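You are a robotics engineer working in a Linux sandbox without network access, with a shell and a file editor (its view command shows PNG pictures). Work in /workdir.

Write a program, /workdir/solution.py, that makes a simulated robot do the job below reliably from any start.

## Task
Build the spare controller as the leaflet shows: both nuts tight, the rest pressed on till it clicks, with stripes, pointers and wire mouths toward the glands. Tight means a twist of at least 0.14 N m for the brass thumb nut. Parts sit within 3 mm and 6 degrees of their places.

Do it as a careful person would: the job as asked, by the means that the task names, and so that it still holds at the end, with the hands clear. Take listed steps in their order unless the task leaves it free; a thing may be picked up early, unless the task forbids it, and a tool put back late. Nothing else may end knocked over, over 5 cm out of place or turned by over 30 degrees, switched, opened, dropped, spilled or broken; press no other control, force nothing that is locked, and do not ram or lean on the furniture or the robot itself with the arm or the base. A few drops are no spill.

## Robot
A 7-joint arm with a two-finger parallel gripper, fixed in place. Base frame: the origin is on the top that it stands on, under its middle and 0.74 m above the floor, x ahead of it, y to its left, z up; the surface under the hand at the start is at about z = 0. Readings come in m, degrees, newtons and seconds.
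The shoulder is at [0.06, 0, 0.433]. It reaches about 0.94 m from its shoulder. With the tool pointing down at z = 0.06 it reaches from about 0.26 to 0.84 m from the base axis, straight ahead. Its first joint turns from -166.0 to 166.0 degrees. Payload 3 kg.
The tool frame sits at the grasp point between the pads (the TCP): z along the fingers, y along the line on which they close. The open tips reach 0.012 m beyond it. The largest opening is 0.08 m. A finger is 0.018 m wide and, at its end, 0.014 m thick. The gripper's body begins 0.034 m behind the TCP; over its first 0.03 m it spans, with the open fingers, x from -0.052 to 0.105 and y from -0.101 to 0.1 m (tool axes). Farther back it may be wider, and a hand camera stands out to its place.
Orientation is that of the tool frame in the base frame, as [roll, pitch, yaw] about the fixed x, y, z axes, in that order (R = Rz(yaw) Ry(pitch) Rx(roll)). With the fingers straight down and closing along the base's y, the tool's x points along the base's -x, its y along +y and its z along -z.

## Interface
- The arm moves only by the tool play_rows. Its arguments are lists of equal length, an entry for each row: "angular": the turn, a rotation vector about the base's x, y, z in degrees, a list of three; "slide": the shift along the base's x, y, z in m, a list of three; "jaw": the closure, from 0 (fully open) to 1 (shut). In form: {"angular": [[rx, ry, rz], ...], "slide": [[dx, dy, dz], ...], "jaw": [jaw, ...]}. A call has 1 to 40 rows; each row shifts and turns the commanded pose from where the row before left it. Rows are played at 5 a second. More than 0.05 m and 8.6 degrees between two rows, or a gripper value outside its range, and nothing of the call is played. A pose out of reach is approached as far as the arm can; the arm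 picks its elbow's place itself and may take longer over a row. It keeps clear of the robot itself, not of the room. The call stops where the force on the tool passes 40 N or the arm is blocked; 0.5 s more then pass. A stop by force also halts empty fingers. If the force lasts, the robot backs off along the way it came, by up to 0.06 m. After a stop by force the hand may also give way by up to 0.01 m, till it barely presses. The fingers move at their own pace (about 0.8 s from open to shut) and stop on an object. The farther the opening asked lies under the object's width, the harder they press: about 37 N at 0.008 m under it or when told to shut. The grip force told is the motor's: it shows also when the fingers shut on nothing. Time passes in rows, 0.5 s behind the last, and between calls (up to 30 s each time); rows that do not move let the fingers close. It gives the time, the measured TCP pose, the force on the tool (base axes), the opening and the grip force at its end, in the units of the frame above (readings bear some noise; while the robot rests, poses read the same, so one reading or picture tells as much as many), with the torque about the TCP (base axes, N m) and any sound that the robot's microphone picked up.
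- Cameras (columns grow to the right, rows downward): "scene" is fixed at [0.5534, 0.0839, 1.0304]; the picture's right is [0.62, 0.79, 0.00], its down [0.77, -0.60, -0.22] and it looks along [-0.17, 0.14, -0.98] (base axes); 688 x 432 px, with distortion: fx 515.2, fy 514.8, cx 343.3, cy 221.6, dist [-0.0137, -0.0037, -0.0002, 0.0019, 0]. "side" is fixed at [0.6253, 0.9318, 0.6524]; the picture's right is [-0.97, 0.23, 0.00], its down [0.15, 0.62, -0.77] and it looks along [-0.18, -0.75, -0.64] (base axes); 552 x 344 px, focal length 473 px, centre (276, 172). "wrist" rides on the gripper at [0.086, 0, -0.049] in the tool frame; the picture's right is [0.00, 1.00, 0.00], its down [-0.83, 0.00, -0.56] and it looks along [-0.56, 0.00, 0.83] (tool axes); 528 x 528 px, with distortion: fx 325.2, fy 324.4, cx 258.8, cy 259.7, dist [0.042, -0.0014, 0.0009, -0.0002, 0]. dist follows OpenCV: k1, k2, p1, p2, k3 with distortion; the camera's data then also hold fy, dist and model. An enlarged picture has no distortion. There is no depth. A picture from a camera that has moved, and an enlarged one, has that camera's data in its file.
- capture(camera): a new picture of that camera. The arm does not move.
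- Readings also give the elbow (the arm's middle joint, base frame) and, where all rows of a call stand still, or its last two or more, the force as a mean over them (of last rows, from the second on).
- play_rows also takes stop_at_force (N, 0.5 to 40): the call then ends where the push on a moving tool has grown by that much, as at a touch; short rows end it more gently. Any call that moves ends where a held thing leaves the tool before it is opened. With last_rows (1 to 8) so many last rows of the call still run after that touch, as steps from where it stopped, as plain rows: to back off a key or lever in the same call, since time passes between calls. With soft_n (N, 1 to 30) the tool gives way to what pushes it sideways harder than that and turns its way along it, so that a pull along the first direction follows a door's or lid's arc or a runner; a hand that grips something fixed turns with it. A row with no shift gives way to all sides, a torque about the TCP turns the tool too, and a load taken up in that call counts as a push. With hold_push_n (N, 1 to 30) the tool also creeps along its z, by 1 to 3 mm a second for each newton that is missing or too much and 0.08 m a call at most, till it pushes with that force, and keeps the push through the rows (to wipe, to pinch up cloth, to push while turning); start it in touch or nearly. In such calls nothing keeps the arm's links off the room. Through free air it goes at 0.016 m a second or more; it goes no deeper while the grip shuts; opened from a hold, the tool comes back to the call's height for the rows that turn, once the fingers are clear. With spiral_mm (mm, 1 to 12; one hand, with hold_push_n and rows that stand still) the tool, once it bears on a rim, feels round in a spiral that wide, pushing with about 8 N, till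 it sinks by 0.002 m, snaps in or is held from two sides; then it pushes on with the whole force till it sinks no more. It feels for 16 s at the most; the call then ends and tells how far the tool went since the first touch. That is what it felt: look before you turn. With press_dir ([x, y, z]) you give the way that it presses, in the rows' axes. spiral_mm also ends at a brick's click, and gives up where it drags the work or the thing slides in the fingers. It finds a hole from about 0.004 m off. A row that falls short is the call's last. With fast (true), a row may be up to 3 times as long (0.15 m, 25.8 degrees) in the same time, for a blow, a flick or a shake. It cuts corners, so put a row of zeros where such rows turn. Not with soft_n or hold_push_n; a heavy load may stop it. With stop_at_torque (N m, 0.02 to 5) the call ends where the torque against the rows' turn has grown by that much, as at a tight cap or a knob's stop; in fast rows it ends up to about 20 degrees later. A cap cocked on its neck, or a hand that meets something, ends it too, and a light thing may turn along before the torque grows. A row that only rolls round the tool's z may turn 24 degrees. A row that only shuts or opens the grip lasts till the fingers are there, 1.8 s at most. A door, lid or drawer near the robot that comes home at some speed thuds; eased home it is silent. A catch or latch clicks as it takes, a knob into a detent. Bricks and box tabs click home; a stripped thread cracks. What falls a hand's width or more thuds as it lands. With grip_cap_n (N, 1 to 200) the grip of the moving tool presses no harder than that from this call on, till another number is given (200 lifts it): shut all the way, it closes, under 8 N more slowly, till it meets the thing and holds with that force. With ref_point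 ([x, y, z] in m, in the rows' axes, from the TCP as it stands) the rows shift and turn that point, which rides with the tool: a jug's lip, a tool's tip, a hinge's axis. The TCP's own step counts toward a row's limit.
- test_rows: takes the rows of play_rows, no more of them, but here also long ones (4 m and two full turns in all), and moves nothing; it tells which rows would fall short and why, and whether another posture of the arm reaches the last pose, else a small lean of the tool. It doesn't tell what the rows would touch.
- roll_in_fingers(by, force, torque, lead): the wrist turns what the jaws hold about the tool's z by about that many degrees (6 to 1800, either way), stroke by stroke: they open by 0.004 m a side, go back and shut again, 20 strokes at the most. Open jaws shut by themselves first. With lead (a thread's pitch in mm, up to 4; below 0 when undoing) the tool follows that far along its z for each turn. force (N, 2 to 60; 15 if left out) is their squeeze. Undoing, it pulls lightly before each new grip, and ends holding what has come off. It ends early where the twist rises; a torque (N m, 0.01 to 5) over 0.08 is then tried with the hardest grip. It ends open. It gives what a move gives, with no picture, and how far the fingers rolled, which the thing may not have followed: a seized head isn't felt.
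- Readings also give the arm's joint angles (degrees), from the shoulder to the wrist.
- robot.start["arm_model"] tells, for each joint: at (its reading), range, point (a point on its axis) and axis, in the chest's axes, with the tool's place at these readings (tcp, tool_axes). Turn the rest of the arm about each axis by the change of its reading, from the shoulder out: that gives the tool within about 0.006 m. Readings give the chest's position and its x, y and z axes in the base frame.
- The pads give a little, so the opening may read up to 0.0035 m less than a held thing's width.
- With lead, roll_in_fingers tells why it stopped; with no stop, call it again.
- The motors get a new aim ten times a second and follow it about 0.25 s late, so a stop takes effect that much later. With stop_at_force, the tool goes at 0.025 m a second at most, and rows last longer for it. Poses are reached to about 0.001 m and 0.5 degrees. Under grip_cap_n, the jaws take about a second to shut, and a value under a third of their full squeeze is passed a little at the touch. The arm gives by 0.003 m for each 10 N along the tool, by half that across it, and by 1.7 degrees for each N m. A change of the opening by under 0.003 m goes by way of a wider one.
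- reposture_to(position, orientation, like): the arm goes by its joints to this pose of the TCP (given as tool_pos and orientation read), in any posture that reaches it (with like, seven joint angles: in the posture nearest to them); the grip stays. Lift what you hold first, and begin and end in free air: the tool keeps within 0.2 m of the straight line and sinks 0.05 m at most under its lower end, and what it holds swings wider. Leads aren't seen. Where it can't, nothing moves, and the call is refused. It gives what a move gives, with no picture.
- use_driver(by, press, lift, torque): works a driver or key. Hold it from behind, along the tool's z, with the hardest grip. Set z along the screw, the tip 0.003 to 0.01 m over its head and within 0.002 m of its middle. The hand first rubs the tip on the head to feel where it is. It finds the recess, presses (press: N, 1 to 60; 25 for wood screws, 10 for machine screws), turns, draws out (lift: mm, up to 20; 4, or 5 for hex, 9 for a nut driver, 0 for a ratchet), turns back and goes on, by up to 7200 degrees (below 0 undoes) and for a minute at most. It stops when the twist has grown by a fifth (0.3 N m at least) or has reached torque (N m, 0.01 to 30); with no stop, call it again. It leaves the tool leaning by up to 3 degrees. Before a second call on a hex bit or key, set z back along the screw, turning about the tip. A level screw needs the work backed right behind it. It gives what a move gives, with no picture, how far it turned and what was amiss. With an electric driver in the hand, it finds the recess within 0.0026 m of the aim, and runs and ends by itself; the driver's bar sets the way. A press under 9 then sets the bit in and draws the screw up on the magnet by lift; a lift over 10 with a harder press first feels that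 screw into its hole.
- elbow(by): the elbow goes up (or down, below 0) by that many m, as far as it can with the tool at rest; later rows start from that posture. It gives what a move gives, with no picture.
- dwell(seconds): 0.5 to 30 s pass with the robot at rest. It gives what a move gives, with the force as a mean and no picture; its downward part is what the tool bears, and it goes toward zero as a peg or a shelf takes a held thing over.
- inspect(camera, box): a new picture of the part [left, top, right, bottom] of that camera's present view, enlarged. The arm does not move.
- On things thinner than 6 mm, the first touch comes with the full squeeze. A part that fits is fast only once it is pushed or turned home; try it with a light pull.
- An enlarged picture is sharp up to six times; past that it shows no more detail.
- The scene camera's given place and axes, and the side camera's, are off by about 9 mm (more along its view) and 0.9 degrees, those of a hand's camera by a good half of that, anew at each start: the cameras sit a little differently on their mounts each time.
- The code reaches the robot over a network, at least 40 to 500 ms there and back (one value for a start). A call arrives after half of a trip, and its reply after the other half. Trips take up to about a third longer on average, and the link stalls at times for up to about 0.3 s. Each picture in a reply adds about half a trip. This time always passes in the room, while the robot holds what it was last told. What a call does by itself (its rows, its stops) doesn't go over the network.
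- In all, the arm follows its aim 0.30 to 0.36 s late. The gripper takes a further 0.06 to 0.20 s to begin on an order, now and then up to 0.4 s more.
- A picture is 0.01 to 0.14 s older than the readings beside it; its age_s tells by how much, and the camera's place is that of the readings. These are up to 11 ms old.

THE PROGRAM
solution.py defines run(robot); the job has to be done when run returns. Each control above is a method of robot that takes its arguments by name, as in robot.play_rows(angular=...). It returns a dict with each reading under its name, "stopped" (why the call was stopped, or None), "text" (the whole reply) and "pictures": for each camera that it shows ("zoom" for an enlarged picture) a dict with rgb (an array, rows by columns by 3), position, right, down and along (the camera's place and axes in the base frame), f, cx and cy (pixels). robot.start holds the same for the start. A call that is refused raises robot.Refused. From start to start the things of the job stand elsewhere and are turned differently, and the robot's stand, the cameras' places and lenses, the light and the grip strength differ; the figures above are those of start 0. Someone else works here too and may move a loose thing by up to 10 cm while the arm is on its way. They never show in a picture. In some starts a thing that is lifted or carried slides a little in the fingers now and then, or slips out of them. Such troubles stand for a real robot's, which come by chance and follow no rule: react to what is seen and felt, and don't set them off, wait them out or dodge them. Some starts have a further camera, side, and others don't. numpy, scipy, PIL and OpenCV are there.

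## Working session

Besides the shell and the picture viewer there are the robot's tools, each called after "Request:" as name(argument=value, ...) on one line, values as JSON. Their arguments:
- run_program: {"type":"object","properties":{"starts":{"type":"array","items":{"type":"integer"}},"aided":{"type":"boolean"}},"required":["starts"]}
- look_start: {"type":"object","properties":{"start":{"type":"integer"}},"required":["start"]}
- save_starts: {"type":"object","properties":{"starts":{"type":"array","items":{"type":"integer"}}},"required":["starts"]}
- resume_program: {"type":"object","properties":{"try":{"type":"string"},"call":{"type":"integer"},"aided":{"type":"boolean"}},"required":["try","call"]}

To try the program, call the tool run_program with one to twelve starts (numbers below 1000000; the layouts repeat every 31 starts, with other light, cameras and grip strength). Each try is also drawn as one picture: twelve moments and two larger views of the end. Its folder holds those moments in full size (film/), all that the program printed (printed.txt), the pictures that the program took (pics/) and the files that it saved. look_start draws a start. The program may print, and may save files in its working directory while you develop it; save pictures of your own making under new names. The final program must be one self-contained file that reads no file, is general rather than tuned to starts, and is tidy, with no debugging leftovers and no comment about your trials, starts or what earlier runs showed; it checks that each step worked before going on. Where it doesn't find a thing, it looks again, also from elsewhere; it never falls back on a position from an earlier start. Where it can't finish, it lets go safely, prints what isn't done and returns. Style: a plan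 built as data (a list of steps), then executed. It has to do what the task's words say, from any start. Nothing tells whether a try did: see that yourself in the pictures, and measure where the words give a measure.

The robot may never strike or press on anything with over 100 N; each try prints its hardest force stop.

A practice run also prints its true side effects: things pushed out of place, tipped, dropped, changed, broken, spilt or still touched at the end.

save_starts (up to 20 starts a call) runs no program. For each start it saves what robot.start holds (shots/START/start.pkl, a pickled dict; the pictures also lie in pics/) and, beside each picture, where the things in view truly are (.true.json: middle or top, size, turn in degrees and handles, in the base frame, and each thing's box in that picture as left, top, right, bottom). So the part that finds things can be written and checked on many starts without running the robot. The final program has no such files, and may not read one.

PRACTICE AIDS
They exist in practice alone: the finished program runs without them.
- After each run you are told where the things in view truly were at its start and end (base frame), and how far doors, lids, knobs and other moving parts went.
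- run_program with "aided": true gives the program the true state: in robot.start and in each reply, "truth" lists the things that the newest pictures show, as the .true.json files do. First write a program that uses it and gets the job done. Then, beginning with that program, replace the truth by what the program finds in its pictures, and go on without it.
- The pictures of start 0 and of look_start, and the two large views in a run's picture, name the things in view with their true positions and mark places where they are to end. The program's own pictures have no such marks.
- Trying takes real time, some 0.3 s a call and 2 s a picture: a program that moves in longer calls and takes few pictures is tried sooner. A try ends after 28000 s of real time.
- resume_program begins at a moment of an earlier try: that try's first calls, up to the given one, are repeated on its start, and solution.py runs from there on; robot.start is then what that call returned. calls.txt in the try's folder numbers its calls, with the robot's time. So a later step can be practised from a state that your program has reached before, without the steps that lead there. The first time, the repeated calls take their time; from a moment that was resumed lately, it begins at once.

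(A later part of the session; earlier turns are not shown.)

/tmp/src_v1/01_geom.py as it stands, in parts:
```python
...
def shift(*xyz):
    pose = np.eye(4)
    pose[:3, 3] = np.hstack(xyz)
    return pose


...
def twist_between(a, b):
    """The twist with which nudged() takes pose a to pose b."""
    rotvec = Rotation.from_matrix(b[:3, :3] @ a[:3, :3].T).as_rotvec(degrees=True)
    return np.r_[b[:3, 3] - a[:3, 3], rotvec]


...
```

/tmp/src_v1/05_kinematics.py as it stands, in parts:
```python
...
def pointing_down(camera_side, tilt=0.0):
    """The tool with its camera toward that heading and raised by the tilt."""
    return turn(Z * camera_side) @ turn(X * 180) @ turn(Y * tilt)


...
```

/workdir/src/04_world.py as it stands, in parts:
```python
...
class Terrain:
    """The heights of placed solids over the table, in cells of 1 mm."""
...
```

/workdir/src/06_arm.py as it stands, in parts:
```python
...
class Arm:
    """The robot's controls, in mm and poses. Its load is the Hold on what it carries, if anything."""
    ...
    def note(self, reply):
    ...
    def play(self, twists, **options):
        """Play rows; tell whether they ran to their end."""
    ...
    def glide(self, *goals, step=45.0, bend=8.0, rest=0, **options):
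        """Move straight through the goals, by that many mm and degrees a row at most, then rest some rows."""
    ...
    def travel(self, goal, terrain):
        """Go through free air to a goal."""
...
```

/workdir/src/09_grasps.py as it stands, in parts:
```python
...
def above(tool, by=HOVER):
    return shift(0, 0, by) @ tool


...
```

```bash
cd /workdir; grep -v ' [a-z_/]*go [0-9]' runs/022_start0/full.txt | cut -c1-260; tail -12 /tmp/mem.log
```

```text
>> STEP find the things
14 28 survey/go elbow {'by': 0.3} [ 218.1 -368.7  394.6] F[0.4, 1.6, 0.2] w80.0 out of reach, approached as far as the arm can: row 1
17 32 survey/go elbow {'by': 0.3} [  42.  -426.8  392.8] F[-0.5, -0.7, -0.2] w80.0 out of reach, approached as far as the arm can: row 1
>> flat case 0.08 
40 84 go elbow {'by': 0.3} [590.7 139.  205. ] F[-0.5, -0.7, -0.3] w80.0 out of reach, approached as far as the arm can: row 1
43 90 go elbow {'by': 0.3} [676.9 298.7 161. ] F[-0.2, -0.3, 0.0] w80.0 out of reach, approached as far as the arm can: row 1
>> calibrate 0.175 [-5.2  1.7  9.4  0.4 -0.5 -0.8] -135.0
>> flat circuit board 0.36 err [-0.8 -0.4 -0. ] yaw 0 tilt 0/0
>> flat long holder 0.33 err [-0.9 -0.2  0. ] yaw -0 tilt 0/0
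>> flat short holder 0.33 err [-0.8 -0.4  0. ] yaw 0 tilt 0/0
>> study black [352.  96.   4.] ('capacitor', 'err [-0.3 -0.  -0.1] yaw -0 tilt 90/90', np.float64(1.78))
>> study black [ 379. -156.   13.] ('capacitor', 'err [-0.5  0.3 -0.2] yaw 1 tilt 90/90', np.float64(1.6))
60 149 study/go elbow {'by': 0.3} [399.2 299.3 184.7] F[0.5, 0.0, 0.4] w80.0 out of reach, approached as far as the arm can: row 1
>> study orange [406. 189.  13.] ('relay', 'err [-0.5 -0.6 -0.1] yaw 1 tilt 90/90', np.float64(2.09))
>> study yellow [286. 216.   4.] ('fuse', 'err [-0.7 -0.2  0.5] yaw 0 tilt 90/89', np.float64(1.74))
>> study green [457. -84.  13.] ('4-way plug', 'err [-0.5 -1.   0.3] yaw 0 tilt 0/0', np.float64(2.09))
>> study green [550. 210.  22.] ('3-way plug', 'err [-0.9 -0.6  0.1] yaw 0 tilt 0/0', np.float64(2.04))
>> study green [250.  63.  13.] ('2-way plug', 'err [-0.8 -1.2 -0.7] yaw 0 tilt 0/0', np.float64(2.07))
>> study black [652. 168.   4.] ('knob', 'err [-0.5  0.1  0.2] yaw 0 tilt 0/0', np.float64(1.07))
>> study black [421. 333.   4.] ('knob', 'err [-0.7 -0.1 -0.1] yaw -1 tilt 0/0', np.float64(1.85))
>> study brass [709. 276.  13.] ('thumb nut', 'err [-0.1 -0.2 -0.5] yaw 0 tilt 0/0', np.float64(1.86))
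>> study brass [445. 285.  13.] ('thumb nut', 'err [-0.1 -0.8 -0.5] yaw 0 tilt 0/0', np.float64(1.56))
>> STEP board onto the studs
>> grasp 3-way plug [553. 210.  24.] 0.0 lean -0 w 24 bite 8.8 spare 6.0 swivel False
113 284 pick/go elbow {'by': 0.3} [553.1 206.7  86.3] F[0.0, 0.0, 1.0] w80.0 out of reach, approached as far as the arm can: row 1
114 285 pick 1 {'grip_cap_n': 200} [553.1 206.7  86.3] F[-0.4, 0.1, -0.1] w36.0 mean force: [-0.11, 0.19, 0.13]
>> confirm 3-way plug True [ 0.2 -0.1 -0.  -0.   0.  -0. ] 0.59 1.88 err [-0.7 -0.7  0.1] yaw 0 tilt 0/0
116 288 pick/come_down 9 {'stop_at_force': 5} [552.6 208.4  54.3] F[0.4, 0.0, 0.3] w36.0 
117 289 pick/come_down/settle 2  [554.4 207.3  54.5] F[0.0, -0.1, 0.4] w36.0 
118 290 pick/come_down/settle 2  [554.3 207.4  54.6] F[0.0, 0.1, 0.2] w36.0 
119 292 pick/come_down/settle 2  [552.7 207.2  54.5] F[0.4, -0.5, 0.0] w36.0 
120 293 pick/come_down/settle 2  [554.3 207.5  54.5] F[-0.2, 0.0, -0.4] w36.0 
121 294 pick/come_down/settle 2  [554.  207.6  54.4] F[-0.3, -0.5, 0.1] w36.0 
>> settled [ 0.34  0.26  0.11 -0.26 -0.33  0.05]
122 298 pick 16 {'stop_at_force': 4} [553.5 206.6  24.4] F[-0.3, -0.9, -0.5] w36.0 
123 299 pick 1 {'grip_cap_n': 200} [553.5 206.6  24.3] F[0.5, 0.2, -1.0] w23.2 mean force: [-0.08, -0.06, -0.11]
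124 300 pick 3  [553.4 206.9  36.1] F[-0.3, 0.7, 0.1] w23.2 
125 302 pick 5  [552.9 207.   84.8] F[-0.5, -0.7, 0.3] w23.2 
126 303  1 {'grip_cap_n': 200} [553.7 207.7  85.1] F[0.2, 0.2, -0.7] w23.2 mean force: [0.2, -0.36, -0.24]
128 312 set_down/go elbow {'by': 0.3} [349.4 430.1  77. ] F[0.1, 0.7, 0.2] w23.2 out of reach, approached as far as the arm can: row 1
129 316 set_down 14 {'stop_at_force': 4} [348.9 429.5  24. ] F[-0.8, -0.5, -0.3] w23.2 
130 318 set_down 15 {'stop_at_force': 2.5} [348.6 429.3  16.4] F[0.3, 0.2, 1.0] w23.2 stopped in row 11: the force on the tool changed by as much as was asked; the commanded pose now lies on the row's line, as far along as the tool got
>> study green [347. 426.  16.] ('3-way plug', 'err [-0.  -0.7  0.2] yaw -0 tilt 0/0', np.float64(2.03))
>> flat circuit board 0.53 err [-0.8 -0.3  0. ] yaw 0 tilt 0/0
>> grasp circuit board [530. 401.  13.] 0.0 lean -0 w 18 bite 8.8 spare 6.0 swivel False
148 363 pick 1 {'grip_cap_n': 200} [530.9 399.3  86.9] F[-0.7, -0.5, 0.2] w30.0 mean force: [-0.01, 0.13, 0.01]
>> confirm circuit board True [-0.1 -0.3  0.  -0.   0.   0. ] 0.5 2.18 err [-0.8 -0.6  0. ] yaw 1 tilt 0/0
150 366 pick/come_down 9 {'stop_at_force': 5} [531.7 400.1  57.3] F[0.0, -1.4, 0.5] w30.0 
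151 367 pick/come_down/settle 2  [530.7 399.3  56.3] F[-0.5, -0.6, 0.8] w30.0 
>> settled [-0.07 -0.33 -0.2   0.08  0.06  0.09]
152 371 pick 16 {'stop_at_force': 4} [530.3 399.5  26.6] F[0.6, 0.5, 0.5] w30.0 
153 372 pick 1 {'grip_cap_n': 200} [530.3 399.5  26.7] F[-1.1, -0.9, 2.2] w17.6 mean force: [-0.12, 0.08, 0.18]
154 374 pick 3  [530.1 399.5  38.5] F[0.1, 0.5, -1.7] w17.6 
155 375 pick 4  [529.5 400.1  85.9] F[-0.2, -1.0, -1.2] w17.6 
156 376  1 {'grip_cap_n': 200} [529.7 400.1  86.3] F[-0.1, -0.6, -1.8] w17.6 mean force: [0.26, -0.07, -0.92]
>> hold circuit board moved [-0.1 -0.4 -0.5  0.2  0.   0.1] 0.4 err [-0.4 -1.1  0.5] yaw -0 tilt 0/0
159 383 enter/come_down 12 {'stop_at_force': 5} [547.4 213.6  59.2] F[0.2, 0.3, -2.1] w17.6 
160 384 enter/come_down/settle 2  [547.3 215.1  59.7] F[0.0, 0.5, -1.6] w17.6 
161 385 enter/come_down/settle 2  [547.3 215.   59.2] F[-0.3, 0.6, -1.7] w17.6 
162 386 enter/come_down/settle 2  [546.6 214.2  59.9] F[0.3, 0.3, -1.7] w17.6 
163 387 enter/come_down/settle 2  [547.4 213.7  60.5] F[-0.3, 0.3, -1.8] w17.6 
164 389 enter/come_down/settle 2  [547.1 215.4  59.6] F[-0.5, 0.2, -0.7] w17.6 
>> settled [-0.18  0.9  -0.12 -0.07 -0.01 -0.19]
165 392 enter 20 {'stop_at_force': 4} [547.3 214.3  47.4] F[1.4, -1.4, -1.8] w17.6 stopped in row 15: the force on the tool changed by as much as was asked; the commanded pose now lies on the row's line, as far along as the tool got
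166 410 enter 3 {'hold_push_n': 10, 'spiral_mm': 4, 'press_dir': [0, 0, -1]} [547.8 213.3  42.3] F[-4.6, -4.8, 8.7] w17.6 mean force: [0.22, -0.36, 6.52] | the tool went since the first touch: [0.0002, -0.0011, -0.0003]
>> enter circuit board True [ 0.5 -1.2  0.1  0.1  0.4  0.1]
167 411 unload 4  [547.3 213.3  42.3] F[-1.5, 0.2, 0.8] w17.6 mean force: [-0.92, 0.68, 0.92]
>> sits circuit board True [ 0.6 -0.3  0.1 -0.1 -0.   0.4] 0.45 2.19 err [-1.2 -0.9  0.1] yaw 0 tilt 0/0 
22:28:37 Mem: 3987 276 3805 13 60 3711 25000 1.5 python3.13 13328 0.5 process_api 4144 0.0 sh
22:29:07 Mem: 3987 276 3805 13 60 3711 25000 1.5 python3.13 13328 0.5 process_api 4144 0.0 sh
22:29:37 Mem: 3987 276 3805 13 60 3711 25000 1.5 python3.13 13332 0.5 process_api 4144 0.0 sh
22:30:07 Mem: 3987 277 3804 13 57 3709 25000 1.5 python3.13 13332 0.5 process_api 4144 0.0 sh
22:30:37 Mem: 3987 277 3804 13 57 3709 25000 1.5 python3.13 13332 0.5 process_api 4144 0.0 sh
22:31:07 Mem: 3987 277 3804 13 57 3709 25000 1.5 python3.13 13332 0.5 process_api 4144 0.0 sh
22:31:37 Mem: 3987 277 3804 13 57 3709 25000 1.5 python3.13 13332 0.5 process_api 4144 0.0 sh
22:32:07 Mem: 3987 277 3804 13 57 3709 25000 1.5 python3.13 13332 0.5 process_api 4144 0.0 sh
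22:32:37 Mem: 3987 277 3808 13 51 3709 25000 1.5 python3.13 13332 0.5 process_api 4144 0.0 sh
22:33:07 Mem: 3987 277 3808 13 51 3709 25000 1.5 python3.13 13332 0.5 process_api 4144 0.0 sh
22:33:37 Mem: 3987 277 3808 13 51 3709 25000 1.5 python3.13 13332 0.5 process_api 4144 0.0 sh
22:34:07 Mem: 3987 277 3807 13 51 3709 25000 1.5 python3.13 13332 0.5 process_api 4144 0.0 sh
```

```bash
cd /workdir && head -24 /tmp/mem.log | cut -c1-130; cat > /tmp/x.py <<'E'

np.set_printoptions(precision=2,suppress=True,linewidth=220)
def run(robot):
    a=Arm(robot); R=np.random.default_rng(1)
    def e(G): return twist_between(G,a.pose)[:3]
    def show(tag,L): print(tag,' '.join('%4.1f,%4.1f,%4.1f|'%tuple(x) for x in L))
    for x,y,side in ((548,215,45),(450,-100,200)):
        G=shift(x,y,130)@pointing_down(side)
        a.travel(above(G,40),Terrain([],50)); a.glide(G,step=4,rest=1); L=[e(G)]
        for i in range(8): a.play(a.STILL); L.append(e(G))
        show('still1',L); L=[]
        for i in range(5): a.play(a.STILL.repeat(10,0)); L.append(e(G))
        show('still10',L); L=[]
        for i in range(4): a.note(robot.dwell(seconds=2)); L.append(e(G))
        show('dwell',L)
        for rest in (0,2,8):
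            L=[]
            for i in range(6):
                a.glide(shift(*R.uniform(-20,20,2),30)@G,G@shift(0,0,-15),step=10); a.glide(G,step=3,rest=rest); L.append(e(G))
            show(f'down rest{rest}',L)
        L=[]
        for i in range(8): a.glide(above(G,-2*i-2),step=1,rest=1); L.append(e(above(G,-2*i-2)))
        show('steps',L); L=[]
        for i in range(8): a.glide(above(G,-2*i-18),step=1,rest=1,stop_at_force=5); L.append(e(above(G,-2*i-18)))
        show('steps guarded',L)
        for d in (X,Y):
            L=[]
            for k in (1,2,3,4,3,2,1,0,-1,-2): a.glide(shift(d*.4*k)@G,rest=1); L.append(e(G))
            show('ramp',L)
        L=[]
        for i in range(6):
            a.glide(shift(*R.uniform(-20,20,2),30)@G,G@shift(0,0,-15),step=10)
            a.glide(*[shift(3*(1-k/12)*np.cos(k*2.2),3*(1-k/12)*np.sin(k*2.2),0)@G for k in range(13)],step=10,rest=1); L.append(e(G))
        show('dither',L)
    print(a.reply['text'])
E
./mk /tmp/x.py
```

```text
22:16:06 Mem: 3987 383 3465 13 355 3603 25000 1.5 python3.13 13324 0.5 process_api 4132 20.0 sh
22:16:36 Mem: 3987 343 3545 13 315 3643 25000 1.5 python3.13 13324 0.5 process_api 4140 0.0 sh
22:17:06 Mem: 3987 435 3432 13 335 3551 112944 12.3 python3.13 25000 1.5 python3.13 15460 1.0 python3.13
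22:17:36 Mem: 3987 591 3272 13 339 3395 292776 20.6 python3.13 25000 1.5 python3.13 15464 0.7 python3.13
22:18:06 Mem: 3987 656 3205 13 342 3330 360280 17.2 python3.13 25000 1.5 python3.13 15468 0.6 python3.13
22:18:36 Mem: 3987 628 3232 13 342 3358 336568 25.2 python3.13 25000 1.5 python3.13 15472 0.5 python3.13
22:19:06 Mem: 3987 669 3190 13 344 3317 344836 22.9 python3.13 25000 1.5 python3.13 15472 0.4 python3.13
22:19:36 Mem: 3987 752 3105 13 346 3234 442868 22.8 python3.13 25000 1.5 python3.13 15476 0.4 python3.13
22:20:06 Mem: 3987 759 3096 13 348 3227 452108 23.2 python3.13 25000 1.5 python3.13 15476 0.4 python3.13
22:20:36 Mem: 3987 748 3106 13 349 3239 412388 23.5 python3.13 25000 1.5 python3.13 15480 0.4 python3.13
22:21:06 Mem: 3987 762 3098 13 343 3224 456372 23.3 python3.13 25000 1.5 python3.13 15484 0.4 python3.13
22:21:36 Mem: 3987 778 3079 13 346 3208 442476 23.2 python3.13 25000 1.5 python3.13 15484 0.4 python3.13
22:22:06 Mem: 3987 780 3058 13 365 3206 463088 21.9 python3.13 25000 1.5 python3.13 15488 0.4 python3.13
22:22:36 Mem: 3987 780 3057 13 366 3206 463144 20.6 python3.13 25000 1.5 python3.13 15496 0.4 python3.13
22:23:06 Mem: 3987 805 3045 13 353 3181 489760 20.2 python3.13 25000 1.5 python3.13 15496 0.4 python3.13
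22:23:36 Mem: 3987 801 3049 13 353 3186 489840 18.9 python3.13 25000 1.5 python3.13 15500 0.4 python3.13
22:24:06 Mem: 3987 800 3050 13 353 3186 489840 17.6 python3.13 25000 1.5 python3.13 15500 0.3 python3.13
22:24:36 Mem: 3987 347 3495 13 362 3639 25000 1.5 python3.13 15504 0.3 python3.13 14220 0.5 process_api
22:25:06 Mem: 3987 345 3569 13 290 3641 25000 1.5 python3.13 14072 0.5 process_api 4144 0.0 sh
22:25:36 Mem: 3987 346 3568 13 290 3641 25000 1.5 python3.13 13328 0.5 process_api 4144 0.0 sh
22:26:06 Mem: 3987 346 3568 13 290 3641 25000 1.5 python3.13 13328 0.5 process_api 4144 0.0 sh
22:26:36 Mem: 3987 345 3568 13 290 3641 25000 1.5 python3.13 13328 0.5 process_api 4144 0.0 sh
22:27:06 Mem: 3987 274 3805 13 60 3712 25000 1.5 python3.13 13328 0.5 process_api 4144 0.0 sh
22:27:37 Mem: 3987 275 3805 13 60 3711 25000 1.5 python3.13 13328 0.5 process_api 4144 0.0 sh
```

Request:
run_program(starts=[0])

```text
start 0: the program ran to its end; ended at 415 s after 207 calls; force stops 0; side effects: none; picture: runs/023_start0/film.png
truly, at the start (base frame, m): circuit board middle [0.531, 0.401, 0.013], turned -143.0 degrees; capacitor middle [0.373, -0.146, 0.011], turned 50.0 degrees; capacitor middle [0.348, 0.112, 0.011], turned 8.0 degrees; relay middle [0.405, 0.19, 0.009], turned -177.0 degrees; blade fuse middle [0.279, 0.218, 0.004], turned 96.0 degrees; two-way terminal plug middle [0.251, 0.062, 0.012], turned 76.0 degrees; three-way terminal plug middle [0.554, 0.211, 0.02], turned 6.0 degrees; four-way terminal plug middle [0.457, -0.082, 0.012], turned 66.0 degrees; control knob middle [0.421, 0.335, 0.009], turned -123.0 degrees; control knob middle [0.652, 0.17, 0.009], turned 37.0 degrees; brass thumb nut middle [0.445, 0.286,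 0.01], turned 143.0 degrees; brass thumb nut middle [0.708, 0.276, 0.01], turned -28.0 degrees; leaflet middle [0.711, 0.016, 0.133], turned -134.0 degrees; long parts holder middle [0.35, 0.046, 0.007], turned -135.0 degrees; short parts holder middle [0.424, 0.0, 0.007], turned -135.0 degrees
truly, at the end (base frame, m): circuit board middle [0.531, 0.401, 0.013], turned -143.0 degrees; capacitor middle [0.373, -0.146, 0.011], turned 50.0 degrees; capacitor middle [0.348, 0.112, 0.011], turned 8.0 degrees; relay middle [0.405, 0.19, 0.009], turned -177.0 degrees; blade fuse middle [0.279, 0.218, 0.004], turned 96.0 degrees; two-way terminal plug middle [0.251, 0.062, 0.012], turned 76.0 degrees; three-way terminal plug middle [0.554, 0.211, 0.02], turned 6.0 degrees; four-way terminal plug middle [0.457, -0.082, 0.012], turned 66.0 degrees; control knob middle [0.421, 0.335, 0.009], turned -123.0 degrees; control knob middle [0.652, 0.17, 0.009], turned 37.0 degrees; brass thumb nut middle [0.445, 0.286, 0.01], turned 143.0 degrees; brass thumb nut middle [0.708, 0.276, 0.01], turned -28.0 degrees; short parts holder middle [0.424, 0.0, 0.007], turned -135.0 degrees; long parts holder middle [0.35, 0.046, 0.007], turned -135.0 degrees; pump casing middle [0.237, -0.216, 0.065], turned -135.0 degrees; leaflet middle [0.711, 0.016, 0.133], turned -134.0 degrees
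.7| -0.8,-0.2, 0.5|
steps -0.6, 0.8, 0.3| -0.4, 0.7, 0.3| -0.2,-0.3, 0.5| -0.2, 0.0, 0.6| -1.0, 0.3, 0.5| -1.3, 0.4, 0.4| -1.1, 0.5, 0.4| -1.1, 0.4, 0.4|
steps guarded -0.2,-0.4, 0.6| -1.1, 0.3, 0.2| -1.0, 0.3, 1.2| -1.0, 0.5, 0.4| -1.0, 0.5, 0.3|  0.1,-0.3, 0.2|  0.0,-0.4, 0.6| -0.8, 0.1,-0.3|
ramp  0.0, 0.5,-0.6|  0.1, 0.6,-0.5|  0.1, 0.6, 0.2|  0.7, 1.2, 0.2|  1.6, 0.7, 0.0|  0.8, 0.1, 0.3|  0.1, 0.5, 0.2| -0.4,-0.3, 0.0| -1.1, 0.3,-0.1| -1.1, 0.3,-0.1|
ramp -0.7, 0.9,-0.2| -0.6, 0.9,-0.1| -1.4, 1.6, 0.1| -1.4, 1.6, 0.1| -1.4, 1.6, 0.1| -1.4, 0.6, 0.0| -1.5, 0.7,-0.2| -0.7, 0.0,-0.4| -0.7, 0.0,-0.4| -0.7, 0.0,-0.4|
dither -0.6,-0.2, 0.2| -1.0, 0.4, 0.0| -0.7,-0.1, 0.0| -1.9, 0.3,-0.2| -0.9,-0.1, 0.5| -1.3, 0.1, 1.0|
still1 -1.0,-0.4, 0.4| -0.9,-0.5, 0.5| -0.9,-0.5, 0.4| -0.9,-0.5, 0.4| -0.9,-0.5, 0.4| -0.9,-0.5, 0.4| -0.9,-0.5, 0.4| -0.9,-0.5, 0.4| -0.9,-0.5, 0.4|
still10 -0.9,-0.5, 0.4| -0.9,-0.5, 0.4| -0.9,-0.5, 0.4| -0.9,-0.5, 0.4| -0.9,-0.5, 0.4|
dwell -0.9,-0.5, 0.4| -0.9,-0.5, 0.4| -0.9,-0.5, 0.4| -0.9,-0.5, 0.4|
down rest0 -0.7, 0.2, 0.6| -1.0, 0.1, 0.0| -0.6,-0.6,-0.4| -0.9, 0.6, 0.2| -0.3, 0.4, 0.8| -1.0,-0.2, 0.3|
down rest2 -0.4, 0.8, 0.1| -1.6, 0.1, 0.4| -0.7, 0.6, 0.7| -0.4,-1.0, 0.6|  0.2, 0.7, 0.8|  0.1, 0.0,-0.3|
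down rest8 -0.5,-0.2, 0.1| -0.7, 0.4, 0.7| -0.4, 0.4,-0.1| -0.9,-0.6, 0.5| -0.6,-0.3, 0.0| -0.7,-0.1, 0.1|
steps -0.4,-0.2, 0.7| -0.5, 0.1, 0.4| -1.0,-0.4, 0.2| -1.2,-0.6, 1.3| -0.3, 0.2, 0.4| -1.1,-0.6, 0.5| -1.2,-0.3, 0.2| -1.0,-0.3, 0.4|
steps guarded -0.1, 0.1, 0.6|  0.0,-0.3, 0.6| -0.7,-0.7, 0.5| -0.7,-0.6, 0.8|  0.0,-0.1, 0.0|  0.6,-0.6, 0.0|  0.7,-0.5, 0.2|  0.7,-0.7, 0.1|
ramp -0.1,-1.7,-1.0| -0.1,-1.6,-1.1|  0.8,-0.8,-0.9|  1.4,-1.3, 0.1|  0.9,-1.1, 0.1|  0.9,-1.2, 0.1| -0.1,-0.5, 0.2| -0.1,-0.6, 0.1| -1.4,-0.7,-0.1| -1.4,-0.7,-0.1|
ramp -0.9,-0.2,-0.1| -0.9,-0.3, 0.0| -0.8, 1.1, 0.0| -0.8, 1.0, 0.0| -0.8, 1.0, 0.0| -0.2, 0.5, 0.0| -0.2, 0.6, 0.0| -0.7,-0.3,-0.1|  0.2,-0.9,-0.1| -0.5,-1.7,-0.1|
dither -0.9,-0.1, 0.2|  0.0,-0.9, 0.6| -0.6, 0.3, 0.7| -0.2, 0.3, 0.2| -0.3, 0.1, 0.5| -0.2, 0.2, 0.0|
t: 414.9
tool_pos: [0.4498, -0.0998, 0.13]
orientation: [-180.0, -0.1, -160.0]
contact_force: [0.9, 0.0, -0.5]
ft_torque: [0.0, -0.02, 0.02]
gripper_width: 0.08
grasp_force: 0.0
joint angles: [11.9, 20.7, -18.6, 151.3, 35.2, 11.1, -60.3]
elbow: [0.2465, 0.0151, 0.7024]
joints allow a turn about the tool's z of: [200.0, -220.0]
chest position: [-0.0, -0.0002, 0.433]
chest axes: [[1.0, 0.0, 0.0], [0.0, 1.0, 0.0], [0.0, 0.0, 1.0]]
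```

```bash
cd /workdir; ls; wc -l src/*.py dev/*.py; cat mk; cat res; ./res 022
```

```text
dev
mk
pics
res
runs
shots
solution.py
src
start0
tab.py
   212 src/01_geom.py
   123 src/02_models.py
   178 src/03_view.py
    64 src/04_world.py
    72 src/05_kinematics.py
   120 src/06_arm.py
   303 src/07_colour.py
   309 src/08_scene.py
   194 src/09_grasps.py
   201 src/10_skills.py
   126 src/11_plan.py
    67 dev/ba.py
    19 dev/c1.py
    54 dev/c2.py
    16 dev/d.py
    23 dev/e.py
    29 dev/g1.py
   103 dev/hook.py
    12 dev/k1.py
    27 dev/m1.py
    35 dev/m2.py
    31 dev/m3.py
    15 dev/m4.py
    16 dev/mont.py
    17 dev/o1.py
    24 dev/p1.py
    19 dev/q1.py
     2 dev/q2.py
     8 dev/s1.py
    19 dev/s2.py
     5 dev/st.py
    13 dev/t1.py
    72 dev/tools.py
     9 dev/v1.py
    18 dev/v10.py
    10 dev/v11.py
     7 dev/v12.py
    11 dev/v2.py
    30 dev/v3.py
    11 dev/v4.py
    19 dev/v5.py
     8 dev/v6.py
    27 dev/v7.py
    22 dev/v8.py
    12 dev/v9.py
    17 dev/w1.py
    30 dev/w2.py
    11 dev/w3.py
    18 dev/w4.py
    24 dev/w5.py
     6 dev/w6.py
    77 dev/x0.py
    65 dev/x1.py
  2960 total
#!/bin/sh
cat src/*.py "$@" > solution.py
#!/usr/bin/env python3
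# res RUN [title-prefix [steps]] : list states or build solution.py to resume at one
import sys,glob,pickle,subprocess,base64,zlib
d=glob.glob(f'/workdir/runs/{sys.argv[1]}*')[0]; S=pickle.load(open(d+'/states.pkl','rb'))
if len(sys.argv)<3: print({n:s['title'] for n,s in S.items()}); sys.exit()
n=[n for n,s in S.items() if s['title'].startswith(sys.argv[2])][0]
open('/tmp/res.py','w').write(f"import base64,zlib\nRESUME=pickle.loads(zlib.decompress(base64.b64decode({base64.b64encode(zlib.compress(pickle.dumps(S[n])))!r})))\n"+(f"ONLY=[{sys.argv[3]}]\n" if len(sys.argv)>3 else ''))
subprocess.run(['./mk','dev/hook.py','/tmp/res.py']+sys.argv[4:],cwd='/workdir'); print('resume',d.split('/')[-1],'call',n)
{111: 'board onto the studs'}
```

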